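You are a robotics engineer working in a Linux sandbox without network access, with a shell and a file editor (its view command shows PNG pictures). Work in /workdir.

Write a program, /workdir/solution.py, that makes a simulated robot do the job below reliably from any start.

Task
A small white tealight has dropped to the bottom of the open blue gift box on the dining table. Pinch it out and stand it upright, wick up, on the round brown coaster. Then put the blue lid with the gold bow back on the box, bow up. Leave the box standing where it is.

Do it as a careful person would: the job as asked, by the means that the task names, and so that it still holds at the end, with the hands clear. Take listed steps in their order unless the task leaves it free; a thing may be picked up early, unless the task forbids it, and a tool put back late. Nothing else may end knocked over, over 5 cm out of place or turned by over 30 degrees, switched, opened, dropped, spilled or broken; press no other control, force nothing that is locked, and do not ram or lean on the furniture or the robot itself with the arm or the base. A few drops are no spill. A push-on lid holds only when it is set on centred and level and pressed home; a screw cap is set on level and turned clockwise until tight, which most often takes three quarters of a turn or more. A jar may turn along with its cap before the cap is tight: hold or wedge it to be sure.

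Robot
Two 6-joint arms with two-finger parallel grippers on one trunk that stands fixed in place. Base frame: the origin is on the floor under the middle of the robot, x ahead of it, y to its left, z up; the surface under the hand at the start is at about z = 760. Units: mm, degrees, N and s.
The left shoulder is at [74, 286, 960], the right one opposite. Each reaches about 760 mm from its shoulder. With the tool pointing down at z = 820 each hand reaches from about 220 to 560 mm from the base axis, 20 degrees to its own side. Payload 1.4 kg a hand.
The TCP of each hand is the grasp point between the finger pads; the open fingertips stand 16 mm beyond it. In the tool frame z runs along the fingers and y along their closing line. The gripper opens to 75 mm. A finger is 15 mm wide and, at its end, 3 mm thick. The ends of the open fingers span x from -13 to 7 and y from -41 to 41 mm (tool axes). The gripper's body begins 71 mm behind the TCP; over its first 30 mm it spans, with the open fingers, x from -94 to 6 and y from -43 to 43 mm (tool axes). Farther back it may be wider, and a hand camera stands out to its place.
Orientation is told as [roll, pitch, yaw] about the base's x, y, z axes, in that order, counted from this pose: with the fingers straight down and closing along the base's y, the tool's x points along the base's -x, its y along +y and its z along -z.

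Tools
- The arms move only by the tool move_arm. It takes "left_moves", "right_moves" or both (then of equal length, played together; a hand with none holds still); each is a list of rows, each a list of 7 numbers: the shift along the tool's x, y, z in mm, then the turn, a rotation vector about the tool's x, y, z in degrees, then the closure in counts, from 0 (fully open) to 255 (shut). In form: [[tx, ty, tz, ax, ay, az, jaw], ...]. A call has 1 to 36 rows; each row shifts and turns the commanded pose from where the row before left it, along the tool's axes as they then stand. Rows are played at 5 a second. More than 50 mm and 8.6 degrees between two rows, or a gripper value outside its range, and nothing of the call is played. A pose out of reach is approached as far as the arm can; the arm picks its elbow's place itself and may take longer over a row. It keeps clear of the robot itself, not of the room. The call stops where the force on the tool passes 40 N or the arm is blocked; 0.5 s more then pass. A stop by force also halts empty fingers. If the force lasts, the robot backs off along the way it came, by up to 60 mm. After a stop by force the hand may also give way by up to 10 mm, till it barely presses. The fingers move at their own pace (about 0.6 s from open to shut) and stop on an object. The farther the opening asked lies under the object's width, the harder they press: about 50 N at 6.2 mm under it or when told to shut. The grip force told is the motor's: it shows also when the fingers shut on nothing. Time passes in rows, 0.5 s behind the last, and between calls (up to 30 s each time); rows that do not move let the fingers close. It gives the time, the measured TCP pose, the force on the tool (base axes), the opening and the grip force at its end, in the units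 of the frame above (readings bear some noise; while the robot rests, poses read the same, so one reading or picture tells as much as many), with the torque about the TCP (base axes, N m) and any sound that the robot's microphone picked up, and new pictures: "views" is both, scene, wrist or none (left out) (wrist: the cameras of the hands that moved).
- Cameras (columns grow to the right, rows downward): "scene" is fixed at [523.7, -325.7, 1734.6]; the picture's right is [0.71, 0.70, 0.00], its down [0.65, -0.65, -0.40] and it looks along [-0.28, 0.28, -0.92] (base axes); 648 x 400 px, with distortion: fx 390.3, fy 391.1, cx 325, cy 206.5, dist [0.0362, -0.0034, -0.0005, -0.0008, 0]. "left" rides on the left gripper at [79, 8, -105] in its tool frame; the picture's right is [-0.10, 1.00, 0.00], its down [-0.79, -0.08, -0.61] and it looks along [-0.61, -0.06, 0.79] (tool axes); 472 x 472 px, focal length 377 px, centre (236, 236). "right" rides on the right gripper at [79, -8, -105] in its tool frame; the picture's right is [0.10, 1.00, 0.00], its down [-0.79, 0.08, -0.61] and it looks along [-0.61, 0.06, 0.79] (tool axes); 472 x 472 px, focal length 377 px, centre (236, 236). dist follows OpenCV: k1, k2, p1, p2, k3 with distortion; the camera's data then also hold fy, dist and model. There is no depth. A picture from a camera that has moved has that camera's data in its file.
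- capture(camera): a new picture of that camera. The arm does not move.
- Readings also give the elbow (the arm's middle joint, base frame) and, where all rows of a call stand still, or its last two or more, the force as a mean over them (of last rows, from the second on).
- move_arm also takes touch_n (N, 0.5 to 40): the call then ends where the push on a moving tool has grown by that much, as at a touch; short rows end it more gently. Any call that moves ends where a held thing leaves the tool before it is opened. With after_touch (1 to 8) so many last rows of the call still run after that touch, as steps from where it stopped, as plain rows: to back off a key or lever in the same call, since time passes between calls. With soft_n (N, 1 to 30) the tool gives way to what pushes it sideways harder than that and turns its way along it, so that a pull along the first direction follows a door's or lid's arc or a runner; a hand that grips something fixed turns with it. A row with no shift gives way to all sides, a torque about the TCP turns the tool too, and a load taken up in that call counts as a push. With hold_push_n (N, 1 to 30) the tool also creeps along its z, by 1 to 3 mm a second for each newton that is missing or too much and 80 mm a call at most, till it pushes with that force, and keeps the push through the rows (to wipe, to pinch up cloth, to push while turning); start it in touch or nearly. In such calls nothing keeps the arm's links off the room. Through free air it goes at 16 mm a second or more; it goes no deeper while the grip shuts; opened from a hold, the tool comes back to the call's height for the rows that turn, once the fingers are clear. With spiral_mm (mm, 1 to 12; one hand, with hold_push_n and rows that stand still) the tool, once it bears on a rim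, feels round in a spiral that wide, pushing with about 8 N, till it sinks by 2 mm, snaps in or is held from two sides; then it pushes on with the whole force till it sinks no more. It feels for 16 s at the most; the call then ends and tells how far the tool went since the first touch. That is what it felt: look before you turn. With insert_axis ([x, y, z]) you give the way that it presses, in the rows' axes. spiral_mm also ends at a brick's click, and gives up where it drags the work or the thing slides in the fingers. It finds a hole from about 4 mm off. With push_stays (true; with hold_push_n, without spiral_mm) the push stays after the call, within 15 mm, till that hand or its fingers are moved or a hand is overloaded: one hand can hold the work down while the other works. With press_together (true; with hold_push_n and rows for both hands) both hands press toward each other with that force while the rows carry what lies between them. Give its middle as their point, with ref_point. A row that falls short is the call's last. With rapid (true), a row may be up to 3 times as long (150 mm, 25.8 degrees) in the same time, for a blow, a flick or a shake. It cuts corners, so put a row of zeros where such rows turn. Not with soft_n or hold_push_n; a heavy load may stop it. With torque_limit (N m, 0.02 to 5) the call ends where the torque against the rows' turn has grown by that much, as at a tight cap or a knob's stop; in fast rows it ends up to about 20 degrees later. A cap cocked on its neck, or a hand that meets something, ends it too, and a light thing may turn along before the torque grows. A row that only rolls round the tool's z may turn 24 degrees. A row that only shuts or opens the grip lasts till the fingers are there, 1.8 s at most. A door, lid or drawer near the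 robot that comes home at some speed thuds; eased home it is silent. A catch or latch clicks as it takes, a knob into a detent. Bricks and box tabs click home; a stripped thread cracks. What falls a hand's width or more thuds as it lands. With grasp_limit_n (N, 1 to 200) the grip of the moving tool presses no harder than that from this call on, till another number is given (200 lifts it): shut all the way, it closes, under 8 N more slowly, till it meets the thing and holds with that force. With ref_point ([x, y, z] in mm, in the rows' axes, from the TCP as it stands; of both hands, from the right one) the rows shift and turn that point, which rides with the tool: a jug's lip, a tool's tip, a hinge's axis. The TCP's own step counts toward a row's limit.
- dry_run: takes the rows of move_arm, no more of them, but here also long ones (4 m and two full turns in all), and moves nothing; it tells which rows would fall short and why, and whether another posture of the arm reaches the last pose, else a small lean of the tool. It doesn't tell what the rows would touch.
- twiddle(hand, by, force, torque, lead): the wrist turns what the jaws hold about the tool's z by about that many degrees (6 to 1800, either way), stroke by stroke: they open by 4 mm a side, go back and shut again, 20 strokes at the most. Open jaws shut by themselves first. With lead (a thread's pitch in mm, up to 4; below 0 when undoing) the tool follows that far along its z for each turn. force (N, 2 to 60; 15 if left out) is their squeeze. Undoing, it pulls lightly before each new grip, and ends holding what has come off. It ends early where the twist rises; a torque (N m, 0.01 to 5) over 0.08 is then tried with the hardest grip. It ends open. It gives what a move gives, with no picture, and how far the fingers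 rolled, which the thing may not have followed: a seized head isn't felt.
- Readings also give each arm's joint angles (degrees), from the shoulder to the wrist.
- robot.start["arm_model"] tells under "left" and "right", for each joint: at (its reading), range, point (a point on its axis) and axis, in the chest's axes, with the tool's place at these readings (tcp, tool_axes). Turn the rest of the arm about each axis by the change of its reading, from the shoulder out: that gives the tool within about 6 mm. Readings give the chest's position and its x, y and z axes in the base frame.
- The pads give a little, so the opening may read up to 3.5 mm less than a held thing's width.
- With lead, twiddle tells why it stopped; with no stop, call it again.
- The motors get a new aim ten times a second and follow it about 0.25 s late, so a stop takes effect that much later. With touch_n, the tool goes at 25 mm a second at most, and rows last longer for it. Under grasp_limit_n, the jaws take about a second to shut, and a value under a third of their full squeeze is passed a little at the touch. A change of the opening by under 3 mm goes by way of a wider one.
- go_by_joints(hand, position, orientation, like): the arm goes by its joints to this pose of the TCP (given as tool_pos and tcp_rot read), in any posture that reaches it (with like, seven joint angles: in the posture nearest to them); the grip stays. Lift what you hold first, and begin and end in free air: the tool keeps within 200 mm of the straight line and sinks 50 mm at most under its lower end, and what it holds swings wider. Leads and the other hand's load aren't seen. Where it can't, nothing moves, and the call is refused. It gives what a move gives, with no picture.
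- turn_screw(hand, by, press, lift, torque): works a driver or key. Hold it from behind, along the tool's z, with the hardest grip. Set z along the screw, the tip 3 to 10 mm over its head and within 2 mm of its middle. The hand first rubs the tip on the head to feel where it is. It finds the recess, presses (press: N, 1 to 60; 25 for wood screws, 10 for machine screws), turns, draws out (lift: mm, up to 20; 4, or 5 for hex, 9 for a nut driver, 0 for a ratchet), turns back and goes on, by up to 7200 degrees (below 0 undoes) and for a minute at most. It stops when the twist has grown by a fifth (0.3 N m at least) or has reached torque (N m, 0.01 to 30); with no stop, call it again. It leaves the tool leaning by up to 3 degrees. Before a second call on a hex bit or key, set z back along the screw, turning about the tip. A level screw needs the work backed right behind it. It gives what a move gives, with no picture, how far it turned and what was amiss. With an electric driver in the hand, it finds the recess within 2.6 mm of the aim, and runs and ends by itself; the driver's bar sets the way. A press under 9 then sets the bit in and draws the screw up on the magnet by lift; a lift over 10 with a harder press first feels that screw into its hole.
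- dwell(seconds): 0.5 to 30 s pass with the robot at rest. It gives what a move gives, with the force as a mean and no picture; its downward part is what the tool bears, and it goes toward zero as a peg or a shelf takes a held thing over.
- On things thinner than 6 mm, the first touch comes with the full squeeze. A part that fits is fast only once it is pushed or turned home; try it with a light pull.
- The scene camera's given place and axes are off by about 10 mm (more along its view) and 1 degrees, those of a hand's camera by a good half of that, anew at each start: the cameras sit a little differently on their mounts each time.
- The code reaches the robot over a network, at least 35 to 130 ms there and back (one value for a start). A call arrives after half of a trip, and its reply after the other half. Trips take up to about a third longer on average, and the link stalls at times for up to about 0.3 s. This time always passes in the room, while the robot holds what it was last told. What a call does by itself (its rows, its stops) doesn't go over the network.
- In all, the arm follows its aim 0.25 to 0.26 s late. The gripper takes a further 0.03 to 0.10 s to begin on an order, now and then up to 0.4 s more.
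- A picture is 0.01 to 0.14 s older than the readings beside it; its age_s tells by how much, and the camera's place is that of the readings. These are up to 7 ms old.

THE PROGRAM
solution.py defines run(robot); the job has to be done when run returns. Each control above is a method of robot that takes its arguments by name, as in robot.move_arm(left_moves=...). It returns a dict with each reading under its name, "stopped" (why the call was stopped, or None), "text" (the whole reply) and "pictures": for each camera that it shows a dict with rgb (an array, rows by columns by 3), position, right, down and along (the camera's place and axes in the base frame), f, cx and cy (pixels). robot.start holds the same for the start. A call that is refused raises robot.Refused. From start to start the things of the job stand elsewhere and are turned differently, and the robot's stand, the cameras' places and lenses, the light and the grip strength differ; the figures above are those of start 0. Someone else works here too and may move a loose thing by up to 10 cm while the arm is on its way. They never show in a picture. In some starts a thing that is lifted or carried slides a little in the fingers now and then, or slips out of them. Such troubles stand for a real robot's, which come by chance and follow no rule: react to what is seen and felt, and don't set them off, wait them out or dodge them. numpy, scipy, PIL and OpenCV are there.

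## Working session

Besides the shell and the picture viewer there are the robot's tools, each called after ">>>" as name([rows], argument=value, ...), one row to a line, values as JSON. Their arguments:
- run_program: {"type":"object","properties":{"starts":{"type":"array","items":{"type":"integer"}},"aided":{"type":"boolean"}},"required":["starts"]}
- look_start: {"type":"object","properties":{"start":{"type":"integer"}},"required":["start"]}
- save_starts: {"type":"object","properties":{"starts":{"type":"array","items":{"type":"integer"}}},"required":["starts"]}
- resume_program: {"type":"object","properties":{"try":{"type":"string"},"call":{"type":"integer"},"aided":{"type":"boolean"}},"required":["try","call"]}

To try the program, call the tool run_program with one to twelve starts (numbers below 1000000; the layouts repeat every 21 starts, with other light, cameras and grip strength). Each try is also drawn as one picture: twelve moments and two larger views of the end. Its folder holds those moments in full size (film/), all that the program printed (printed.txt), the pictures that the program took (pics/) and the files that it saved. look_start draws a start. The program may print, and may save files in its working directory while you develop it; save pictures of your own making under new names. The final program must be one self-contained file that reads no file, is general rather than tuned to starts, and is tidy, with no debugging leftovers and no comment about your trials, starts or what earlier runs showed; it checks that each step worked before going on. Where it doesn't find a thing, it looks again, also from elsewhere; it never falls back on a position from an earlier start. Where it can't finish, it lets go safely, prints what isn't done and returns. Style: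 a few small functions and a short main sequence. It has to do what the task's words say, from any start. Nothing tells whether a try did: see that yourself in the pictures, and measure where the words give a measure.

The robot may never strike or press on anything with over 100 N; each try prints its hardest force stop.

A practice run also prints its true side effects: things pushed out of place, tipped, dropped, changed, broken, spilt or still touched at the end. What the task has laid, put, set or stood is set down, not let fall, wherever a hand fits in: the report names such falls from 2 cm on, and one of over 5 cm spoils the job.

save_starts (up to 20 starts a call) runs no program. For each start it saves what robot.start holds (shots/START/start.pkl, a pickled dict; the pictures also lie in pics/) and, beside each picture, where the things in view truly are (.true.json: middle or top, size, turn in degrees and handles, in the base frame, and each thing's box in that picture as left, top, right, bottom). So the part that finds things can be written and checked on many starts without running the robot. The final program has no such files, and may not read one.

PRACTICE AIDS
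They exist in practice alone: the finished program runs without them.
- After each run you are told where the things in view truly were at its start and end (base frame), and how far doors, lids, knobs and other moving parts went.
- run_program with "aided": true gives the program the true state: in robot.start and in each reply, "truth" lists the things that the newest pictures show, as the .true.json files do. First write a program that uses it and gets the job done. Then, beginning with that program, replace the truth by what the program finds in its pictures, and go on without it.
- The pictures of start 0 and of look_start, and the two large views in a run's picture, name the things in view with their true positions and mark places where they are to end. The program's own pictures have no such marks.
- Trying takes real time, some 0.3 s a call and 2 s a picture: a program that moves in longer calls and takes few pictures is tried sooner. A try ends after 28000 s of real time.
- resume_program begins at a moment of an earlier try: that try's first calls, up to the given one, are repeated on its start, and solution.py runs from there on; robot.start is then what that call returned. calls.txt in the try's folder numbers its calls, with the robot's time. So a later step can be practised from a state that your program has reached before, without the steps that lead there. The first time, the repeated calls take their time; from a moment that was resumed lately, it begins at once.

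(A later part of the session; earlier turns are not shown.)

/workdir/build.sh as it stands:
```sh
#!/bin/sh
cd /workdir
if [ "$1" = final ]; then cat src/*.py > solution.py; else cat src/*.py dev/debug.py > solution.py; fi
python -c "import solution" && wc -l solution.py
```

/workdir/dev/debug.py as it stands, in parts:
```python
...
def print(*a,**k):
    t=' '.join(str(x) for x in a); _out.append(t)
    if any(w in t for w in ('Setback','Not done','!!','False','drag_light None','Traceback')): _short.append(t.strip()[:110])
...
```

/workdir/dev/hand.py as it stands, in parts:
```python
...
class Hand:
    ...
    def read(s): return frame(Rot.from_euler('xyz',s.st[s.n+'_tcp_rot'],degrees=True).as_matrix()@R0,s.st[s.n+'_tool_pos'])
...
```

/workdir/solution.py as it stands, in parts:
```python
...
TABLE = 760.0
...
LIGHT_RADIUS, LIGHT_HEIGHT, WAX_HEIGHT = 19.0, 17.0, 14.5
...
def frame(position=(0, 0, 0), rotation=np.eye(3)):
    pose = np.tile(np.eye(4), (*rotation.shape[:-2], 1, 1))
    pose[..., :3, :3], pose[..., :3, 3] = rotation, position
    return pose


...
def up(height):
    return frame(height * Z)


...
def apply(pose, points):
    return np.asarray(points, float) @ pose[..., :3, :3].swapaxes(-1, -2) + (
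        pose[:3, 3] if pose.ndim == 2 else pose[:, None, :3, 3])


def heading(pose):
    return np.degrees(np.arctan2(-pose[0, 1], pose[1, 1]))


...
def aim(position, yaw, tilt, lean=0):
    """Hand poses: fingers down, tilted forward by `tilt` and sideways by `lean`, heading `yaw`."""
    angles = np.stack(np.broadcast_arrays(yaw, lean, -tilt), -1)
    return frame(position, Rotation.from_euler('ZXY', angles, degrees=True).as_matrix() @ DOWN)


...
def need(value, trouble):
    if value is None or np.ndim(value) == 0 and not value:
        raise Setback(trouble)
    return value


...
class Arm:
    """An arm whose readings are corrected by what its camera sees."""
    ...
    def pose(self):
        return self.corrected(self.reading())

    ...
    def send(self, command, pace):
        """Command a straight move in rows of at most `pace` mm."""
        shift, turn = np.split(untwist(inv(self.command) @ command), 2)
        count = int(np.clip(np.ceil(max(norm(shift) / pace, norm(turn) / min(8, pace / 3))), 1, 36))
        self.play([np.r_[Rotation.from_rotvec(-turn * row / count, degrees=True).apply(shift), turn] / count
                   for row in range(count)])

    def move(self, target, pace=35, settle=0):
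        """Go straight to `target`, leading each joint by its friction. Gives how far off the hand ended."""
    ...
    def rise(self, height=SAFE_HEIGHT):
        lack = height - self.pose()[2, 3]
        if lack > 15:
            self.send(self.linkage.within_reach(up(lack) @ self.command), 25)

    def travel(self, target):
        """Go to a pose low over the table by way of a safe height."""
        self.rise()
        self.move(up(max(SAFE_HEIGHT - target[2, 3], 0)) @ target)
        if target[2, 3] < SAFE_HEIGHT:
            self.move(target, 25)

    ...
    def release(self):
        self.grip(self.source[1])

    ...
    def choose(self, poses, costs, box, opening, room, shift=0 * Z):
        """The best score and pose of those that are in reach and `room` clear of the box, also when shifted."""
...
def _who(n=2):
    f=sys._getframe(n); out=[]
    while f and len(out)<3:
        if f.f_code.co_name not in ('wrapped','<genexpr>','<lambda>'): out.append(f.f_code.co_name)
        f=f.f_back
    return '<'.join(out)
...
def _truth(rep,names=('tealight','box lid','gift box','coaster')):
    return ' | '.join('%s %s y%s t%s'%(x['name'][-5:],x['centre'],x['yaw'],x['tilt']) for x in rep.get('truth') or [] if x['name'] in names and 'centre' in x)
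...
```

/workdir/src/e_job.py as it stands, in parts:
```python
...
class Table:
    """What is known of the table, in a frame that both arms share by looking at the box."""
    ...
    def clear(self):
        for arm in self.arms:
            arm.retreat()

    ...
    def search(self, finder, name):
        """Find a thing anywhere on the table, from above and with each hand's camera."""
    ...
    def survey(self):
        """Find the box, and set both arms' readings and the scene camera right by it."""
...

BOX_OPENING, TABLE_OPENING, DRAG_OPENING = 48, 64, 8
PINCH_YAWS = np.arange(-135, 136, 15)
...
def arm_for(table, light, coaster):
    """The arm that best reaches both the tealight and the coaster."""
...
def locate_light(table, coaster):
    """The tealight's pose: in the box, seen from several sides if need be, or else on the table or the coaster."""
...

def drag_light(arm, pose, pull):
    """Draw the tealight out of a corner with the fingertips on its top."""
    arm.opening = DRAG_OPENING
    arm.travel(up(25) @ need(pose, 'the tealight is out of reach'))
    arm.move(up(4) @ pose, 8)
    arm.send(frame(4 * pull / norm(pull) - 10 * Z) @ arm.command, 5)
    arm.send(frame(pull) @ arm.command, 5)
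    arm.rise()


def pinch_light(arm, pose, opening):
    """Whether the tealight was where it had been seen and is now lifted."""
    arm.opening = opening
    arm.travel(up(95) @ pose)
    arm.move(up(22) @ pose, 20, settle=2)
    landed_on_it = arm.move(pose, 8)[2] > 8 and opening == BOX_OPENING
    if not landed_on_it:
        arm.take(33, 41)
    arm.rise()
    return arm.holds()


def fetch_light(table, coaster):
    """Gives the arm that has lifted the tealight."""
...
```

```bash
cd /workdir; sed -n 1,175p runs/023_start64/dbg.txt | sed -e 's/| x lid.*//' | cut -c1-170 | grep -v "correct\|track"
```

```text
  move l park<retreat<clear t=2 [300. 330. 960.] y-0 t15 m54 miss [2.4 1.3 0.9] w 75.0
  move r park<retreat<clear t=4 [ 300. -330.  960.] y-0 t15 m58 miss [ 0.9 -0.9  1.9] w 75.0
  move r watch<survey<stand_light t=6 [ 449.9 -168.6  969.5] y19 t12 m36 miss [-0.3  0.4  3.6] w 75.0
  look 0 r watch<survey<stand_light mount 1.00 light [520.0, -162.0, 772.0] y-90.0 t0 
  move r park<survey<stand_light t=9 [ 294.2 -335.7  958.8] y0 t17 m53 miss [ 1.3 -2.3  0.7] w 75.0
  move l watch<survey<stand_light t=12 [441.3 -94.3 941.8] y-46 t32 m31 miss [1.1 0.1 2.7] w 75.0
  look 1 l watch<survey<stand_light mount 1.00 light [520.0, -162.0, 772.0] y-90.0 t0 
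  move l park<survey<stand_light t=16 [296.5 327.9 954.8] y-0 t14 m52 miss [1.1 0.2 4.3] w 75.0
    find_coaster [ 570. -340.  760.] y-0.0 s0.0
  move r watch<look_into_box<locate_light t=18 [ 491.7 -169.8  928. ] y-1 t10 m20 miss [-1.5  1.1  4.3] w 75.0
  look 2 r watch<look_into_box<locate_light mount 1.00 light [520.0, -162.0, 772.0] y-90.0 t0 
    find_light [0.5 0.6 4. ] y-0.0 s0.0
  move r watch<look_into_box<look_at_light t=19 [ 492.2 -168.8  928. ] y-1 t10 m17 miss [-0.5 -0.4  2.3] w 75.0
  look 3 r watch<look_into_box<look_at_light mount 1.00 light [520.0, -162.0, 772.0] y-90.0 t0 
    find_light [0.  0.7 4. ] y-0.0 s0.0
  move r travel<pinch_light<fetch_light t=20 [ 508.7 -168.8  910. ] y-1 t25 m68 miss [ 1.4  0.6 -1.8] w 48.0
  move r travel<pinch_light<fetch_light t=21 [ 508.7 -168.8  879. ] y-1 t25 m81 miss [1.3 0.8 4.7] w 48.0
  move r pinch_light<fetch_light<stand_light t=24 [ 508.7 -168.8  806. ] y-1 t25 m101 miss [ 0.1  1.  -0. ] w 48.0
  move r pinch_light<fetch_light<stand_light t=25 [ 508.7 -168.8  784. ] y-1 t25 m105 miss [3.2 1.2 6.8] w 48.0
  grip r 0 -> 0.0
  grip r 48 -> 47.5
    pinch_light False
  move r watch<look_into_box<locate_light t=30 [ 492.5 -169.2  928. ] y-1 t10 m18 miss [-0.9  0.1  3.3] w 74.5
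  look 4 r watch<look_into_box<locate_light mount 1.00 light [545.0, -122.0, 772.0] y-91.0 t0 
    find_light [25.3 40.7  4. ] y-0.0 s0.0
  move r watch<look_into_box<look_at_light t=34 [ 505.1 -193.6  927.5] y88 t10 m25 miss [-1.9 -0.  -1.4] w 74.5
  look 5 r watch<look_into_box<look_at_light mount 1.00 light [545.0, -122.0, 772.0] y-91.0 t0 
    find_light [25. 39.  4.] y-0.0 s0.0
  move r travel<drag_light<fetch_light t=35 [ 536.  -142.3  910. ] y88 t35 m54 miss [-1.2  0.  -3.1] w 9.0
  move r travel<drag_light<fetch_light t=37 [ 536.  -142.3  820.6] y88 t35 m81 miss [-0.9  0.   2. ] w 9.0
  move r drag_light<fetch_light<stand_light t=38 [ 536.  -142.3  799.6] y88 t35 m84 miss [-0.3 -0.1  3.8] w 9.0
    drag_light None
  move r watch<look_into_box<locate_light t=46 [ 492.  -170.2  928. ] y-1 t10 m21 miss [-0.1 -1.2  3.1] w 75.0
  look 6 r watch<look_into_box<locate_light mount 1.00 light [546.0, -122.0, 772.0] y-91.0 t0 
    find_light [26.3 40.9  4. ] y-0.0 s0.0
  move r watch<look_into_box<look_at_light t=50 [ 504.5 -192.8  927.5] y89 t10 m25 miss [-2.   1.9 -2.9] w 75.0
  look 7 r watch<look_into_box<look_at_light mount 1.00 light [546.0, -122.0, 772.0] y-91.0 t0 
    find_light [26.5 40.2  4. ] y-0.0 s0.0
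  move r travel<drag_light<fetch_light t=51 [ 537.1 -141.2  910. ] y89 t35 m51 miss [ 0.4  1.5 -1.1] w 7.8
  move r travel<drag_light<fetch_light t=53 [ 537.1 -141.2  820.6] y89 t35 m78 miss [0.7 0.1 0.7] w 7.8
  move r drag_light<fetch_light<stand_light t=54 [ 537.1 -141.2  799.6] y89 t35 m82 miss [ 2.3 -0.2  3.7] w 7.8
    drag_light None
  move r watch<look_into_box<locate_light t=62 [ 491.7 -170.3  928. ] y-1 t10 m21 miss [-0.3 -1.5  3.5] w 75.0
  look 8 r watch<look_into_box<locate_light mount 1.00 light [545.0, -124.0, 772.0] y-90.0 t0 
    find_light [25.8 37.2  4. ] y-0.0 s0.0
  move r watch<look_into_box<look_at_light t=64 [ 493.  -162.3  928. ] y-16 t10 m15 miss [ 0.1 -0.   3.7] w 75.0
  look 9 r watch<look_into_box<look_at_light mount 1.00 light [545.0, -124.0, 772.0] y-90.0 t0 
    find_light [25.  36.4  4. ] y-0.0 s0.0
  move r travel<drag_light<fetch_light t=65 [ 534.2 -138.3  910. ] y-16 t25 m68 miss [-0.7  2.9 -0.2] w 7.8
  move r travel<drag_light<fetch_light t=67 [ 534.2 -138.3  821.2] y-16 t25 m96 miss [-0.4  1.   2.3] w 7.8
  move r drag_light<fetch_light<stand_light t=68 [ 534.2 -138.3  800.2] y-16 t25 m100 miss [-0.1  0.6  3.2] w 7.8
    drag_light None
  move r watch<look_into_box<locate_light t=74 [ 492.9 -167.8  928. ] y-1 t10 m19 miss [-0.2  0.   2.3] w 75.0
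  look 10 r watch<look_into_box<locate_light mount 1.00 light [544.0, -128.0, 772.0] y-89.0 t0 
    find_light [24.3 35.8  4. ] y-0.0 s0.0
  move r watch<look_into_box<look_at_light t=78 [ 504.4 -192.9  927.5] y88 t10 m25 miss [-1.3  1.2 -2.4] w 75.0
  look 11 r watch<look_into_box<look_at_light mount 1.00 light [544.0, -128.0, 772.0] y-89.0 t0 
    find_light [23.5 34.7  4. ] y-0.0 s0.0
  move r travel<drag_light<fetch_light t=80 [ 534.1 -147.2  910. ] y88 t35 m56 miss [ 0.3 -0.2 -2.8] w 7.1
  move r travel<drag_light<fetch_light t=81 [ 534.1 -147.2  820.6] y88 t35 m83 miss [ 0.  -0.3  2.2] w 7.1
  move r drag_light<fetch_light<stand_light t=82 [ 534.1 -147.2  799.6] y88 t35 m86 miss [-0.1  0.5  2.9] w 7.1
    drag_light None
  move r watch<look_into_box<locate_light t=91 [ 491.7 -170.6  928. ] y-2 t10 m21 miss [-0.  -2.5  2.8] w 74.8
  look 12 r watch<look_into_box<locate_light mount 1.00 light [545.0, -126.0, 772.0] y-92.0 t0 
    find_light [25.3 35.8  4. ] y-0.0 s0.0
  move r watch<look_into_box<look_at_light t=94 [ 504.2 -191.8  927.5] y89 t10 m25 miss [-1.9  1.7 -2.8] w 74.8
  look 13 r watch<look_into_box<look_at_light mount 1.00 light [545.0, -126.0, 772.0] y-92.0 t0 
    find_light [25.1 35.5  4. ] y-0.0 s0.0
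  move r travel<drag_light<fetch_light t=96 [ 535.5 -144.8  910. ] y89 t35 m54 miss [ 0.9 -0.5 -2.3] w 7.8
  move r travel<drag_light<fetch_light t=97 [ 535.5 -144.8  820.6] y89 t35 m81 miss [1.2 0.5 0.9] w 7.8
  move r drag_light<fetch_light<stand_light t=98 [ 535.5 -144.8  799.6] y89 t35 m85 miss [1.5 0.8 3.3] w 7.8
    drag_light None
Setback: the tealight was not caught
  move r park<retreat<clear t=108 [ 294.6 -335.6  959.5] y0 t16 m54 miss [0.5 0.9 2. ] w 75.0
  move r watch<survey<stand_light t=110 [ 463.2 -184.7  969.5] y16 t12 m24 miss [ 0.1 -0.2  2.5] w 75.0
  look 14 r watch<survey<stand_light mount 1.00 light [541.0, -135.0, 772.0] y-91.0 t0 
  move r park<survey<stand_light t=112 [ 293.4 -335.7  959.2] y0 t17 m52 miss [2.4 0.2 1.7] w 75.0
  move l watch<survey<stand_light t=116 [441.4 -93.9 941.8] y-46 t32 m33 miss [-0.8 -0.   1.8] w 75.0
  look 15 l watch<survey<stand_light mount 1.00 light [541.0, -135.0, 772.0] y-91.0 t0 
  move l park<survey<stand_light t=119 [296.3 327.4 954.8] y-0 t14 m51 miss [3.9 1.3 3.2] w 75.0
    find_coaster [ 570. -340.  760.] y-0.0 s0.0
  move r watch<look_into_box<locate_light t=122 [ 491.9 -169.2  928. ] y-1 t10 m18 miss [-0.4  3.8  3.4] w 75.0
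  look 16 r watch<look_into_box<locate_light mount 1.00 light [541.0, -135.0, 772.0] y-91.0 t0 
    find_light [21.3 27.5  4. ] y-0.0 s0.0
  move r watch<look_into_box<look_at_light t=125 [ 503.7 -191.6  927.5] y88 t10 m24 miss [-1.2  0.4 -2.8] w 75.0
  look 17 r watch<look_into_box<look_at_light mount 1.00 light [541.0, -135.0, 772.0] y-91.0 t0 
    find_light [20.6 27.1  4. ] y-0.0 s0.0
  move r travel<drag_light<fetch_light t=127 [ 530.4 -153.8  910. ] y88 t35 m59 miss [-0.8 -0.2 -2.6] w 8.3
  move r travel<drag_light<fetch_light t=128 [ 530.4 -153.8  820.6] y88 t35 m86 miss [ 0.9 -0.8  2.7] w 8.3
  move r drag_light<fetch_light<stand_light t=129 [ 530.4 -153.8  799.6] y88 t35 m87 miss [1.5 0.5 2.5] w 8.3
    drag_light None
  move r watch<look_into_box<locate_light t=137 [ 491.3 -169.9  928. ] y-2 t10 m21 miss [-0.4 -1.1  2.1] w 74.6
  look 18 r watch<look_into_box<locate_light mount 1.00 light [538.0, -140.0, 772.0] y-92.0 t0 
    find_light [18.3 22.5  4. ] y-0.0 s0.0
  move r watch<look_into_box<look_at_light t=140 [ 504.1 -191.3  927.5] y89 t10 m25 miss [-0.7  0.7 -2. ] w 74.6
  look 19 r watch<look_into_box<look_at_light mount 1.00 light [538.0, -140.0, 772.0] y-92.0 t0 
    find_light [17.8 21.4  4. ] y-0.0 s0.0
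  move r travel<drag_light<fetch_light t=142 [ 528.7 -157.6  910. ] y89 t30 m36 miss [1.1 0.3 0.8] w 7.1
  move r travel<drag_light<fetch_light t=143 [ 528.7 -157.6  821.3] y89 t30 m64 miss [ 0.7 -1.   2. ] w 7.1
  move r drag_light<fetch_light<stand_light t=144 [ 528.7 -157.6  800.3] y89 t30 m68 miss [ 1.1 -0.2  2. ] w 7.1
    drag_light None
  move r watch<look_into_box<locate_light t=153 [ 491.4 -169.5  928. ] y-2 t10 m21 miss [-0.3 -1.7  3.2] w 75.0
  look 20 r watch<look_into_box<locate_light mount 1.00 light [537.0, -143.0, 772.0] y-93.0 t0 
    find_light [17.1 19.2  4. ] y-0.0 s0.0
  move r watch<look_into_box<look_at_light t=154 [ 492.6 -174.4  928. ] y14 t10 m18 miss [-0.  -0.7  2.4] w 75.0
  look 21 r watch<look_into_box<look_at_light mount 1.00 light [537.0, -143.0, 772.0] y-93.0 t0 
    find_light [16.4 19.6  4. ] y-0.0 s0.0
  move r travel<pinch_light<fetch_light t=156 [ 523.3 -152.2  910. ] y14 t38 m110 miss [ 0.6  2.3 -2.4] w 48.0
  move r travel<pinch_light<fetch_light t=157 [ 523.3 -152.2  877.2] y14 t38 m123 miss [1.4 1.1 2.5] w 48.0
  move r pinch_light<fetch_light<stand_light t=159 [ 523.3 -152.2  804.2] y14 t38 m141 miss [ 0.3 -1.1 -0.1] w 48.0
  move r pinch_light<fetch_light<stand_light t=160 [ 523.3 -152.2  782.2] y14 t38 m144 miss [-0.1  0.6  1.8] w 48.0
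  grip r 0 -> 37.1
    pinch_light True
  move r watch<place_light<stand_light t=166 [ 453.8 -340.   900. ] y-0 t37 m116 miss [ 0.7 -0.7 -2.2] w 37.0
  look 22 r watch<place_light<stand_light mount 1.00 light [469.0, -335.0, 888.0] y-106.0 t8 
    find_coaster [ 558.8 -346.2  760. ] y-0.0 s0.0
  move r travel<place_light<stand_light t=167 [ 550.  -344.7  910. ] y-10 t37 m104 miss [-1.3 -0.1  1.4] w 37.0
  move r travel<place_light<stand_light t=169 [ 550.  -344.7  835.4] y-10 t37 m129 miss [-0.8  0.8  3.2] w 37.0
  look 23 r place_light<stand_light<attempt mount 1.00 light [564.0, -342.0, 829.0] y-116.0 t8 
    find_coaster [ 557.5 -341.2  760. ] y-0.0 s0.0
    measure_coaster [ 566.8 -342.4  754.3] y-0.0 s0.0
  move r place_light<stand_light<attempt t=171 [ 558.  -342.4  794.7] y-0 t37 m130 miss [-0.6  0.  -0.8] w 37.0
  move r place_light<stand_light<attempt t=172 [ 558.  -342.4  779.7] y-0 t37 m131 miss [ 3.2 -1.5  6. ] w 37.0
  grip r 54 -> 54.0
  move r watch<light_stands<stand_light t=176 [ 537.5 -340.   900. ] y-5 t16 m32 miss [ 0.7 -3.1  2.9] w 75.0
  look 24 r watch<light_stands<stand_light mount 1.00 light [576.0, -337.0, 774.0] y-106.0 t0 
    find_coaster [ 564.3 -342.4  760. ] y-0.0 s0.0
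    find_light [ 568.9 -340.7  766. ] y-0.0 s0.0
    shows_wick True
```

```bash
cd /workdir; cat > dev/drags.py <<'E'
import glob,re,sys,numpy as np
np.set_printoptions(precision=0,suppress=True,linewidth=200)
def tr(l,n):
    m=re.search(n+r' \[(.*?)\] y(\S+) t(\d+)',l); return np.array([float(x) for x in m[1].split(',')]) if m else None
for pre in sys.argv[1:]:
  for d in sorted(glob.glob(f'runs/{pre}_*')):
    try: L=open(d+'/dbg.txt').read().split('\n')
    except: continue
    for i,l in enumerate(L):
        if l.strip().startswith('drag_light'):
            b=[x for x in L[:i] if x.startswith('  look')][-1]; a=[x for x in L[i:] if x.startswith('  look')]
            mv=[x for x in L[:i] if 'drag_light<fetch' in x and x.startswith('  move')][-1]
            if not a or tr(b,'light') is None or tr(a[0],'light') is None: continue
            a=a[0]
            print(d[5:],'off',(tr(b,'light')-tr(b,'t box'))[:2],'->',(tr(a,'light')-tr(a,'t box'))[:2],'box moved',(tr(a,'t box')-tr(b,'t box'))[:2],mv[7],re.search(r'y-?\d+ t-?\d+',mv)[0],mv.split('miss')[1])
E
python dev/drags.py 010 011 012 014 015 018 021 022 023
```

```text
011_start12 off [31. -8.] -> [15. -3.] box moved [0. 0.] r y-3 t35  [ 0.5 -1.2  1.2] w 8.2
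011_start18 off [13. 30.] -> [ 9. 17.] box moved [0. 0.] r y92 t35  [2.  1.3 3. ] w 7.9
011_start21 off [-3. 31.] -> [ 2. 15.] box moved [0. 0.] r y88 t35  [2.5 1.3 3.8] w 8.2
014_start49 off [ 19. -29.] -> [ 11. -16.] box moved [0. 0.] l y-89 t35  [ 1.7 -0.2  2. ] w 7.1
015_start55 off [28. 15.] -> [19.  4.] box moved [0. 0.] l y-89 t20  [ 1.3 -0.7  2.3] w 7.5
015_start57 off [-35. -17.] -> [-7. -8.] box moved [0. 0.] l y-4 t15  [ 0.4 -0.6  1.6] w 8.8
015_start61 off [36. 27.] -> [20. 15.] box moved [0. 0.] r y-2 t35  [1.1 1.2 1.8] w 8.9
015_start61 off [20. 15.] -> [16. 10.] box moved [0. 0.] r y-2 t30  [ 1.3 -0.3  2.8] w 7.8
018_start3 off [-10.  32.] -> [-10.  32.] box moved [0. 0.] r y93 t35  [ 0.1 -0.2 10.9] w 8.7
018_start3 off [-10.  32.] -> [-10.  32.] box moved [0. 0.] r y93 t35  [ 1.5 -0.2 11.5] w 7.7
018_start3 off [-10.  32.] -> [-10.  32.] box moved [0. 0.] r y93 t35  [ 0.   0.1 10.7] w 8.3
018_start3 off [-10.  32.] -> [-9. 31.] box moved [0. 0.] r y93 t35  [ 1.5 -0.6  9.1] w 8.8
018_start3 off [-9. 31.] -> [-9. 31.] box moved [0. 0.] r y93 t35  [ 1.3 -1.2  8.9] w 8.3
018_start3 off [-9. 31.] -> [-9. 31.] box moved [0. 0.] r y93 t35  [ 2.1  0.  10. ] w 8.8
018_start3 off [-9. 31.] -> [-9. 30.] box moved [0. 0.] r y93 t35  [2.5 0.5 8.3] w 8.8
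018_start3 off [-9. 30.] -> [-9. 29.] box moved [0. 0.] r y93 t35  [2.2 1.4 8.9] w 7.7
018_start3 off [-9. 29.] -> [-9. 29.] box moved [0. 0.] r y3 t20  [2.  0.6 8.6] w 7.1
018_start3 off [-9. 29.] -> [-9. 27.] box moved [0. 0.] r y93 t35  [1.  2.  8.8] w 7.0
018_start3 off [-9. 27.] -> [-8. 25.] box moved [0. 0.] r y3 t20  [3.2 1.2 7.9] w 8.2
018_start6 off [20. 25.] -> [14. 10.] box moved [0. 0.] r y1 t30  [1.3 0.3 2.5] w 7.5
021_start15 off [ 37. -36.] -> [ 34. -27.] box moved [-1.  0.] l y12 t30  [ 0.2 -0.5  2.8] w 8.0
021_start15 off [ 34. -27.] -> [ 18. -11.] box moved [0. 0.] l y87 t15  [ 0.8 -0.4  2.4] w 8.8
021_start9 off [-36.  12.] -> [-15.   6.] box moved [0. 0.] r y-1 t15  [-0.1  0.1  1.6] w 8.4
022_start17 off [ 30. -30.] -> [ 16. -13.] box moved [0. 0.] r y89 t15  [0.6 0.2 3.9] w 8.4
023_start18 off [ 15. -26.] -> [ 10. -15.] box moved [0. 0.] r y2 t30  [2.6 2.  3.1] w 7.9
023_start64 off [25. 40.] -> [26. 40.] box moved [0. 0.] r y88 t35  [-0.3 -0.1  3.8] w 9.0
023_start64 off [26. 40.] -> [25. 38.] box moved [0. 0.] r y89 t35  [ 2.3 -0.2  3.7] w 7.8
023_start64 off [25. 38.] -> [24. 35.] box moved [ 0. -1.] r y-16 t25  [-0.1  0.6  3.2] w 7.8
023_start64 off [24. 35.] -> [25. 36.] box moved [0. 1.] r y88 t35  [-0.1  0.5  2.9] w 7.1
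023_start64 off [25. 36.] -> [21. 27.] box moved [0. 0.] r y89 t35  [1.5 0.8 3.3] w 7.8
023_start64 off [21. 27.] -> [18. 22.] box moved [0. 0.] r y88 t35  [1.5 0.5 2.5] w 8.3
023_start64 off [18. 22.] -> [17. 19.] box moved [0. 0.] r y89 t30  [ 1.1 -0.2  2. ] w 7.1
```

```bash
cd /workdir; python - <<'E'
p='src/e_job.py'; s=open(p).read()
s=s.replace('''    arm.move(up(4) @ pose, 8)
    arm.send(frame(4 * pull / norm(pull) - 10 * Z) @ arm.command, 5)
''','''    above = 4 + min(arm.move(up(4) @ pose, 8)[2], 6)
    arm.send(frame(4 * pull / norm(pull) - (above + DRAG_PRESS) * Z) @ arm.command, 5)
''')
s=s.replace("BOX_OPENING, TABLE_OPENING, DRAG_OPENING = 48, 64, 8","BOX_OPENING, TABLE_OPENING, DRAG_OPENING, DRAG_PRESS = 48, 64, 8, 11")
open(p,'w').write(s)
E
cat > dev/onlyfetch.py <<'E'

# ---- development only: stop once the tealight is lifted, trace the drag
_send4=Arm.send
def _s4(self,command,pace):
    who=_who(); a=self.pose(); c=self.command.copy(); _send4(self,command,pace)
    if who.startswith('drag_light'):
        r=self.robot.capture(camera='scene')
        print('    send cmd',(command-c)[:3,3],'went',(self.pose()-a)[:3,3],'tipz %.1f'%(apply(self.pose(),[5,0,16])[2]-TABLE),'F',self.reply[self.name+'_force'],_truth(r,('tealight',)))
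Arm.send=_s4
def _run(robot):
    table=Table(robot); table.clear(); table.survey()
    fetch_light(table,table.search(find_coaster,'coaster'))
E
./build.sh; cat dev/onlyfetch.py >> solution.py
```

```text
1108 solution.py
```

>>> run_program(starts=[64,18,21,12,49,55,57,15], aided=true)

```text
start 64: the program ran to its end; ended at 39 s after 33 calls; force stops 0; side effects: tealight is still touched; picture: runs/024_start64/film.png
truly, at the start (base frame, mm): tealight middle [520.0, -162.0, 772.0], turned -90.0 degrees; coaster top [570.0, -339.0, 766.0], turned 52.0 degrees; box lid middle [517.0, 78.0, 786.0], turned 38.0 degrees; gift box middle [520.0, -162.0, 808.0], turned -90.0 degrees; napkin ring middle [370.0, -282.0, 774.0], turned -90.0 degrees; coaster middle [570.0, -339.0, 763.0], turned 52.0 degrees
truly, at the end (base frame, mm): tealight middle [484.0, -174.0, 878.0], turned -84.0 degrees; coaster top [570.0, -339.0, 766.0], turned 52.0 degrees; box lid middle [517.0, 78.0, 786.0], turned 38.0 degrees; gift box middle [520.0, -162.0, 808.0], turned -90.0 degrees; napkin ring middle [370.0, -282.0, 774.0], turned -90.0 degrees; coaster middle [570.0, -339.0, 763.0], turned 52.0 degrees; deer figurine middle [765.0, 126.0, 845.0], turned 118.0 degrees
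pinch_light False

start 18: the program ran to its end; ended at 27 s after 20 calls; force stops 0; side effects: tealight is still touched; picture: runs/024_start18/film.png
truly, at the start (base frame, mm): tealight middle [520.0, -37.0, 772.0], turned -90.0 degrees; coaster top [566.0, -193.0, 766.0], turned 3.0 degrees; box lid middle [393.0, 230.0, 786.0], turned 49.0 degrees; gift box middle [520.0, -37.0, 808.0], turned -90.0 degrees; napkin ring middle [370.0, -157.0, 774.0], turned -90.0 degrees; coaster middle [566.0, -193.0, 763.0], turned 3.0 degrees
truly, at the end (base frame, mm): tealight middle [515.0, -43.0, 876.0], turned -90.0 degrees; box lid middle [393.0, 230.0, 786.0], turned 49.0 degrees; gift box middle [520.0, -37.0, 808.0], turned -90.0 degrees; coaster middle [566.0, -193.0, 763.0], turned 3.0 degrees; napkin ring middle [370.0, -157.0, 774.0], turned -90.0 degrees; deer figurine middle [765.0, 176.0, 845.0], turned 118.0 degrees

start 21: the program ran to its end; ended at 29 s after 22 calls; force stops 0; side effects: tealight is still touched; picture: runs/024_start21/film.png
truly, at the start (base frame, mm): tealight middle [470.0, -127.0, 772.0], turned -90.0 degrees; coaster top [329.0, -381.0, 766.0], turned 41.0 degrees; box lid middle [334.0, 157.0, 786.0], turned 117.0 degrees; gift box middle [470.0, -127.0, 808.0], turned -90.0 degrees; napkin ring middle [320.0, -247.0, 774.0], turned -90.0 degrees; coaster middle [329.0, -381.0, 763.0], turned 41.0 degrees
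truly, at the end (base frame, mm): tealight middle [466.0, -129.0, 885.0], turned -90.0 degrees; box lid middle [334.0, 157.0, 786.0], turned 117.0 degrees; gift box middle [470.0, -127.0, 808.0], turned -90.0 degrees; napkin ring middle [320.0, -247.0, 774.0], turned -90.0 degrees; coaster middle [329.0, -381.0, 763.0], turned 41.0 degrees; deer figurine middle [715.0, 126.0, 845.0], turned 118.0 degrees; jar lid middle [642.0, 400.0, 816.0], turned -10.0 degrees; small snowy fir tree middle [735.0, 274.0, 950.0], turned -115.0 degrees

start 12: the program ran to its end; ended at 28 s after 21 calls; force stops 0; side effects: tealight is still touched; picture: runs/024_start12/film.png
truly, at the start (base frame, mm): tealight middle [536.0, 0.0, 772.0], turned -90.0 degrees; coaster top [625.0, -285.0, 766.0], turned -2.0 degrees; box lid middle [504.0, 328.0, 786.0], turned 74.0 degrees; gift box middle [536.0, 0.0, 808.0], turned -90.0 degrees; napkin ring middle [386.0, -120.0, 774.0], turned -90.0 degrees; coaster middle [625.0, -285.0, 763.0], turned -2.0 degrees
truly, at the end (base frame, mm): tealight middle [534.0, -2.0, 882.0], turned -90.0 degrees; coaster top [625.0, -285.0, 766.0], turned -2.0 degrees; box lid middle [504.0, 328.0, 786.0], turned 74.0 degrees; gift box middle [536.0, 0.0, 808.0], turned -90.0 degrees; napkin ring middle [386.0, -120.0, 774.0], turned -90.0 degrees; coaster middle [625.0, -285.0, 763.0], turned -2.0 degrees; deer figurine middle [815.0, 176.0, 845.0], turned 118.0 degrees

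start 49: the program ran to its end; ended at 54 s after 45 calls; force stops 0; side effects: tealight is still touched; picture: runs/024_start49/film.png
truly, at the start (base frame, mm): tealight middle [470.0, 151.0, 772.0], turned -90.0 degrees; coaster top [404.0, -117.0, 766.0], turned 112.0 degrees; box lid middle [329.0, 377.0, 786.0], turned 39.0 degrees; gift box middle [470.0, 151.0, 808.0], turned -90.0 degrees; napkin ring middle [320.0, 31.0, 774.0], turned -90.0 degrees; coaster middle [404.0, -117.0, 763.0], turned 112.0 degrees
truly, at the end (base frame, mm): tealight middle [488.0, 161.0, 885.0], turned -91.0 degrees; coaster top [404.0, -117.0, 766.0], turned 112.0 degrees; box lid middle [329.0, 377.0, 786.0], turned 39.0 degrees; gift box middle [470.0, 151.0, 808.0], turned -90.0 degrees; deer figurine middle [715.0, 176.0, 845.0], turned 118.0 degrees; coaster middle [404.0, -117.0, 763.0], turned 112.0 degrees; footed jar middle [740.0, 360.0, 829.0], turned -90.0 degrees
pinch_light False; drag_light None

start 55: the program ran to its end; ended at 27 s after 22 calls; force stops 0; side effects: tealight is still touched; picture: runs/024_start55/film.png
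truly, at the start (base frame, mm): tealight middle [470.0, 145.0, 772.0], turned -90.0 degrees; coaster top [345.0, -79.0, 766.0], turned 108.0 degrees; box lid middle [458.0, 462.0, 786.0], turned 118.0 degrees; gift box middle [470.0, 145.0, 808.0], turned -90.0 degrees; coaster middle [345.0, -79.0, 763.0], turned 108.0 degrees; napkin ring middle [320.0, 25.0, 774.0], turned -90.0 degrees
truly, at the end (base frame, mm): tealight middle [466.0, 147.0, 882.0], turned -90.0 degrees; coaster top [345.0, -79.0, 766.0], turned 108.0 degrees; box lid middle [458.0, 462.0, 786.0], turned 118.0 degrees; gift box middle [470.0, 145.0, 808.0], turned -90.0 degrees; napkin ring middle [320.0, 25.0, 774.0], turned -90.0 degrees; deer figurine middle [715.0, 226.0, 845.0], turned 118.0 degrees; coaster middle [345.0, -79.0, 763.0], turned 108.0 degrees; small snowy fir tree middle [735.0, 374.0, 950.0], turned -115.0 degrees; footed jar middle [740.0, 410.0, 829.0], turned -90.0 degrees; jar lid middle [642.0, 500.0, 816.0], turned -10.0 degrees

start 57: the program ran to its end; ended at 28 s after 21 calls; force stops 0; side effects: tealight is still touched; picture: runs/024_start57/film.png
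truly, at the start (base frame, mm): tealight middle [520.0, 192.0, 772.0], turned -90.0 degrees; coaster top [469.0, -104.0, 766.0], turned 157.0 degrees; box lid middle [505.0, 431.0, 786.0], turned -38.0 degrees; gift box middle [520.0, 192.0, 808.0], turned -90.0 degrees; napkin ring middle [370.0, 72.0, 774.0], turned -90.0 degrees; coaster middle [469.0, -104.0, 763.0], turned 157.0 degrees
truly, at the end (base frame, mm): tealight middle [513.0, 193.0, 879.0], turned -90.0 degrees; coaster top [469.0, -104.0, 766.0], turned 157.0 degrees; box lid middle [505.0, 431.0, 786.0], turned -38.0 degrees; gift box middle [520.0, 192.0, 808.0], turned -90.0 degrees; napkin ring middle [370.0, 72.0, 774.0], turned -90.0 degrees; deer figurine middle [765.0, 176.0, 845.0], turned 118.0 degrees; small snowy fir tree middle [785.0, 324.0, 950.0], turned -115.0 degrees; coaster middle [469.0, -104.0, 763.0], turned 157.0 degrees; jar lid middle [692.0, 450.0, 816.0], turned -10.0 degrees; footed jar middle [790.0, 360.0, 829.0], turned -90.0 degrees

start 15: the program ran to its end; ended at 27 s after 22 calls; force stops 0; side effects: tealight is still touched; picture: runs/024_start15/film.png
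truly, at the start (base frame, mm): tealight middle [520.0, 192.0, 772.0], turned -90.0 degrees; coaster top [469.0, -104.0, 766.0], turned 157.0 degrees; box lid middle [505.0, 431.0, 786.0], turned -38.0 degrees; gift box middle [520.0, 192.0, 808.0], turned -90.0 degrees; coaster middle [469.0, -104.0, 763.0], turned 157.0 degrees; napkin ring middle [370.0, 72.0, 774.0], turned -90.0 degrees
truly, at the end (base frame, mm): tealight middle [514.0, 192.0, 880.0], turned -90.0 degrees; coaster top [469.0, -104.0, 766.0], turned 157.0 degrees; box lid middle [505.0, 431.0, 786.0], turned -38.0 degrees; gift box middle [520.0, 192.0, 808.0], turned -90.0 degrees; napkin ring middle [370.0, 72.0, 774.0], turned -90.0 degrees; deer figurine middle [765.0, 176.0, 845.0], turned 118.0 degrees; small snowy fir tree middle [785.0, 324.0, 950.0], turned -115.0 degrees; coaster middle [469.0, -104.0, 763.0], turned 157.0 degrees; jar lid middle [692.0, 450.0, 816.0], turned -10.0 degrees; footed jar middle [790.0, 360.0, 829.0], turned -90.0 degrees
```

```bash
cd /workdir; python dev/drags.py 024; grep "send cmd" runs/024_*/dbg.txt | cut -c10-200
```

```text
024_start49 off [27. 15.] -> [22.  7.] box moved [0. 0.] l y-89 t20  [ 1.9 -0.6  1.9] w 7.3
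start49/dbg.txt:    send cmd [ -3.5  -1.9 -16.9] went [-0.4 -1.7 -6.6] tipz 19.6 F [2.5, -0.2, 8.4] light [497.0, 166.0, 772.0] y-90.0 t0
start49/dbg.txt:    send cmd [-22.1 -12.3   0. ] went [-3.9 -7.5  0.5] tipz 20.4 F [5.5, 1.4, 4.4] light [496.0, 159.0, 772.0] y-90.0 t0
```

```bash
cd /workdir; python - <<'E'
p='src/e_job.py'; s=open(p).read()
a=s.index("def drag_light("); b=s.index("def pinch_light(")
s=s[:a]+'''def drag_light(arm, pose, pull):
    """Draw the tealight out of a corner with the fingertips on its top. The soft arm lags, so it is led further."""
    arm.opening = DRAG_OPENING
    arm.travel(up(25) @ need(pose, 'the tealight is out of reach'))
    above = 4 + min(arm.move(up(4) @ pose, 8)[2], 6)
    arm.send(frame(4 * pull / norm(pull) - (above + DRAG_PRESS) * Z) @ arm.command, 5)
    goal = arm.pose()[:3, 3] + pull
    for _ in range(3):
        rest = (goal - arm.pose()[:3, 3]) * [1, 1, 0]
        if norm(rest) > 5:
            arm.send(frame(rest * min(1, 25 / norm(rest))) @ arm.command, 5)
    arm.move(up(3) @ arm.pose(), 8)
    arm.rise()


'''+s[b:]
s=s.replace("48, 64, 8, 11","48, 64, 8, 8")
open(p,'w').write(s)
E
cat > dev/onlyfetch.py <<'E'

# ---- development only: push the tealight to the walls and practise the drag
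_send4=Arm.send
def _s4(self,command,pace):
    who=_who(); a=self.pose(); c=self.command.copy(); _send4(self,command,pace)
    if who.startswith('drag_light'):
        print('    send cmd',(command-c)[:3,3],'went',(self.pose()-a)[:3,3],'tipz %.1f'%(apply(self.pose(),[5,0,16])[2]-TABLE),'F',self.reply[self.name+'_force'])
Arm.send=_s4
def _scatter(table,coaster,rng):
    light=locate_light(table,coaster); box=table.box; arm=arm_for(table,light,coaster)
    t=rng.uniform(-44,44,2); t*=rng.uniform(34,44)/abs(t).max()
    pull=(apply(box,np.r_[t,0])-light[:3,3])*[1,1,0]; d=pull/norm(pull)
    yaw,tilt,lean=np.array(list(product(heading(box)+PINCH_YAWS,range(-10,46,5),range(-20,21,5)))).T
    poses=aim(apply(light,7*Z)-30*d,yaw,tilt,lean)@frame((0,0,-16))
    side=abs(poses[:,:3,1]@d)
    pose=arm.choose(poses,(abs(tilt-10)+abs(lean))/10+side*12,box,20,3,pull+5*d)[1]
    if pose is None: print('no scatter'); return
    arm.opening=20; arm.travel(up(30)@pose); arm.move(pose,8); arm.move(frame(pull+7*d)@pose,6); arm.move(frame(pull-3*d)@pose,6); arm.rise()
def _run(robot):
    rng=np.random.default_rng(int(abs(robot.start['left_tool_pos'][0]*1000)))
    table=Table(robot); table.clear(); table.survey()
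    coaster=table.search(find_coaster,'coaster')
    for _ in range(3):
        try:
            _scatter(table,coaster,rng)
            arm=fetch_light(table,coaster)
            arm.move(arm.source[0],12); arm.release(); arm.rise()
        except Setback as e: print('Setback',e); table.clear()
E
./build.sh; cat dev/onlyfetch.py >> solution.py
```

```text
1113 solution.py
```

>>> run_program(starts=[64,49,70,71,72,73], aided=true)

```text
start 64: the program ran to its end; ended at 98 s after 85 calls; force stops 0; side effects: none; picture: runs/025_start64/film.png
truly, at the start (base frame, mm): tealight middle [520.0, -162.0, 772.0], turned -90.0 degrees; coaster top [570.0, -339.0, 766.0], turned 52.0 degrees; box lid middle [517.0, 78.0, 786.0], turned 38.0 degrees; gift box middle [520.0, -162.0, 808.0], turned -90.0 degrees; napkin ring middle [370.0, -282.0, 774.0], turned -90.0 degrees; coaster middle [570.0, -339.0, 763.0], turned 52.0 degrees
truly, at the end (base frame, mm): tealight middle [532.0, -160.0, 772.0], turned -85.0 degrees; coaster top [570.0, -339.0, 766.0], turned 52.0 degrees; box lid middle [517.0, 78.0, 786.0], turned 38.0 degrees; gift box middle [520.0, -162.0, 808.0], turned -90.0 degrees; coaster middle [570.0, -339.0, 763.0], turned 52.0 degrees; napkin ring middle [370.0, -282.0, 774.0], turned -90.0 degrees; deer figurine middle [765.0, 126.0, 845.0], turned 118.0 degrees
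pinch_light False; drag_light None

start 49: the program ran to its end; ended at 97 s after 82 calls; force stops 0; side effects: none; picture: runs/025_start49/film.png
truly, at the start (base frame, mm): tealight middle [470.0, 151.0, 772.0], turned -90.0 degrees; coaster top [404.0, -117.0, 766.0], turned 112.0 degrees; box lid middle [329.0, 377.0, 786.0], turned 39.0 degrees; gift box middle [470.0, 151.0, 808.0], turned -90.0 degrees; napkin ring middle [320.0, 31.0, 774.0], turned -90.0 degrees; coaster middle [404.0, -117.0, 763.0], turned 112.0 degrees
truly, at the end (base frame, mm): tealight middle [480.0, 148.0, 772.0], turned -90.0 degrees; coaster top [404.0, -117.0, 766.0], turned 112.0 degrees; box lid middle [329.0, 377.0, 786.0], turned 39.0 degrees; gift box middle [470.0, 151.0, 808.0], turned -90.0 degrees; deer figurine middle [715.0, 176.0, 845.0], turned 118.0 degrees; coaster middle [404.0, -117.0, 763.0], turned 112.0 degrees; footed jar middle [740.0, 360.0, 829.0], turned -90.0 degrees
pinch_light False; drag_light None

start 70: the program ran to its end; ended at 69 s after 59 calls; force stops 0; side effects: none; picture: runs/025_start70/film.png
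truly, at the start (base frame, mm): tealight middle [470.0, 151.0, 772.0], turned -90.0 degrees; coaster top [404.0, -117.0, 766.0], turned 112.0 degrees; box lid middle [329.0, 377.0, 786.0], turned 39.0 degrees; gift box middle [470.0, 151.0, 808.0], turned -90.0 degrees; coaster middle [404.0, -117.0, 763.0], turned 112.0 degrees; napkin ring middle [320.0, 31.0, 774.0], turned -90.0 degrees
truly, at the end (base frame, mm): tealight middle [469.0, 149.0, 772.0], turned -90.0 degrees; coaster top [404.0, -117.0, 766.0], turned 112.0 degrees; box lid middle [329.0, 377.0, 786.0], turned 39.0 degrees; gift box middle [470.0, 151.0, 808.0], turned -90.0 degrees; napkin ring middle [320.0, 31.0, 774.0], turned -90.0 degrees; deer figurine middle [715.0, 176.0, 845.0], turned 118.0 degrees; coaster middle [404.0, -117.0, 763.0], turned 112.0 degrees; footed jar middle [740.0, 360.0, 829.0], turned -90.0 degrees; jar lid middle [642.0, 450.0, 816.0], turned -10.0 degrees

start 71: the program ran to its end; ended at 74 s after 59 calls; force stops 0; side effects: none; picture: runs/025_start71/film.png
truly, at the start (base frame, mm): tealight middle [470.0, -133.0, 772.0], turned -90.0 degrees; coaster top [418.0, -371.0, 766.0], turned -49.0 degrees; box lid middle [407.0, 178.0, 786.0], turned 169.0 degrees; gift box middle [470.0, -133.0, 808.0], turned -90.0 degrees; napkin ring middle [320.0, -253.0, 774.0], turned -90.0 degrees; coaster middle [418.0, -371.0, 763.0], turned -49.0 degrees
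truly, at the end (base frame, mm): tealight middle [464.0, -132.0, 772.0], turned -93.0 degrees; coaster top [418.0, -371.0, 766.0], turned -49.0 degrees; box lid middle [407.0, 178.0, 786.0], turned 169.0 degrees; gift box middle [470.0, -133.0, 808.0], turned -90.0 degrees; napkin ring middle [320.0, -253.0, 774.0], turned -90.0 degrees; coaster middle [418.0, -371.0, 763.0], turned -49.0 degrees; deer figurine middle [715.0, 176.0, 845.0], turned 118.0 degrees; small snowy fir tree middle [735.0, 324.0, 950.0], turned -115.0 degrees

start 72: the program ran to its end; ended at 77 s after 61 calls; force stops 0; side effects: none; picture: runs/025_start72/film.png
truly, at the start (base frame, mm): tealight middle [470.0, -57.0, 772.0], turned -90.0 degrees; coaster top [329.0, -302.0, 766.0], turned -96.0 degrees; box lid middle [343.0, 191.0, 786.0], turned -13.0 degrees; gift box middle [470.0, -57.0, 808.0], turned -90.0 degrees; napkin ring middle [320.0, -177.0, 774.0], turned -90.0 degrees; coaster middle [329.0, -302.0, 763.0], turned -96.0 degrees
truly, at the end (base frame, mm): tealight middle [473.0, -56.0, 772.0], turned -92.0 degrees; coaster top [329.0, -302.0, 766.0], turned -96.0 degrees; box lid middle [343.0, 191.0, 786.0], turned -13.0 degrees; gift box middle [470.0, -57.0, 808.0], turned -90.0 degrees; napkin ring middle [320.0, -177.0, 774.0], turned -90.0 degrees; coaster middle [329.0, -302.0, 763.0], turned -96.0 degrees; deer figurine middle [715.0, 176.0, 845.0], turned 118.0 degrees; jar lid middle [642.0, 450.0, 816.0], turned -10.0 degrees

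start 73: the program ran to its end; ended at 70 s after 59 calls; force stops 0; side effects: none; picture: runs/025_start73/film.png
truly, at the start (base frame, mm): tealight middle [520.0, 170.0, 772.0], turned -90.0 degrees; coaster top [479.0, 1.0, 766.0], turned 153.0 degrees; box lid middle [441.0, 402.0, 786.0], turned -33.0 degrees; gift box middle [520.0, 170.0, 808.0], turned -90.0 degrees; napkin ring middle [370.0, 50.0, 774.0], turned -90.0 degrees; coaster middle [479.0, 1.0, 763.0], turned 153.0 degrees
truly, at the end (base frame, mm): tealight middle [518.0, 171.0, 772.0], turned -90.0 degrees; coaster top [479.0, 1.0, 766.0], turned 153.0 degrees; box lid middle [441.0, 402.0, 786.0], turned -33.0 degrees; gift box middle [520.0, 170.0, 808.0], turned -90.0 degrees; coaster middle [479.0, 1.0, 763.0], turned 153.0 degrees; napkin ring middle [370.0, 50.0, 774.0], turned -90.0 degrees; deer figurine middle [765.0, 176.0, 845.0], turned 118.0 degrees; small snowy fir tree middle [785.0, 324.0, 950.0], turned -115.0 degrees; footed jar middle [790.0, 360.0, 829.0], turned -90.0 degrees; jar lid middle [692.0, 450.0, 816.0], turned -10.0 degrees
```

```bash
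cd /workdir; python dev/drags.py 025; grep "send cmd" runs/025_*/dbg.txt | cut -c10-200
```

```text
025_start49 off [28. 11.] -> [10. -4.] box moved [0. 0.] l y-89 t21  [-3.2 -2.9 -1.8] w 7.0
025_start64 off [31. -3.] -> [10.  2.] box moved [0. 0.] r y-2 t39  [-0.2  0.1 -2.5] w 8.8
start49/dbg.txt:    send cmd [ -3.7  -1.5 -14. ] went [-0.8 -2.2 -6.4] tipz 20.0 F [1.7, -0.1, 7.6]
start49/dbg.txt:    send cmd [-23.2  -9.2   0. ] went [-6.9 -7.1  0.6] tipz 20.9 F [3.9, -0.6, 3.1]
start49/dbg.txt:    send cmd [-16.4  -2.2   0. ] went [-12.1  -4.5  -0.2] tipz 20.8 F [5.0, 0.4, 3.7]
start64/dbg.txt:    send cmd [ -4.    0.4 -14.3] went [ 1.5  1.3 -6.5] tipz 19.8 F [1.5, -1.5, 3.6]
start64/dbg.txt:    send cmd [-24.9   2.3   0. ] went [-12.2   2.5  -0.3] tipz 19.8 F [4.6, 0.7, 0.7]
start64/dbg.txt:    send cmd [-14.4  -0.    0. ] went [-13.1   1.4   0.2] tipz 20.0 F [4.5, 0.7, 2.0]
```

```bash
cd /workdir; python - <<'E'
p='dev/onlyfetch.py'; s=open(p).read()
a=s.index("    poses=aim(apply(light,7*Z)"); b=s.index("def _run(")
s=s[:a]+'''    poses=aim(apply(light,LIGHT_HEIGHT*Z)-4*d,yaw,tilt,lean)@frame((-3,0,-16))
    pose=arm.choose(poses,(abs(tilt-15)+abs(lean))/10,box,8,1,pull+4*d)[1]
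    if pose is None: print('no scatter'); return
    _drag0(arm,pose,pull)
_drag0=drag_light.__closure__[[callable(c.cell_contents) and c.cell_contents.__name__=='drag_light' for c in drag_light.__closure__].index(True)].cell_contents
'''+s[b:]
s=s.replace("if who.startswith('drag_light'):","if who.startswith('drag_light') and 'scatter' not in who:")
open(p,'w').write(s)
E
./build.sh; cat dev/onlyfetch.py >> solution.py; python -c "import solution; print(solution._drag0)"
```

```text
1113 solution.py
<function drag_light at 0x7f5dcfb1eca0>
```

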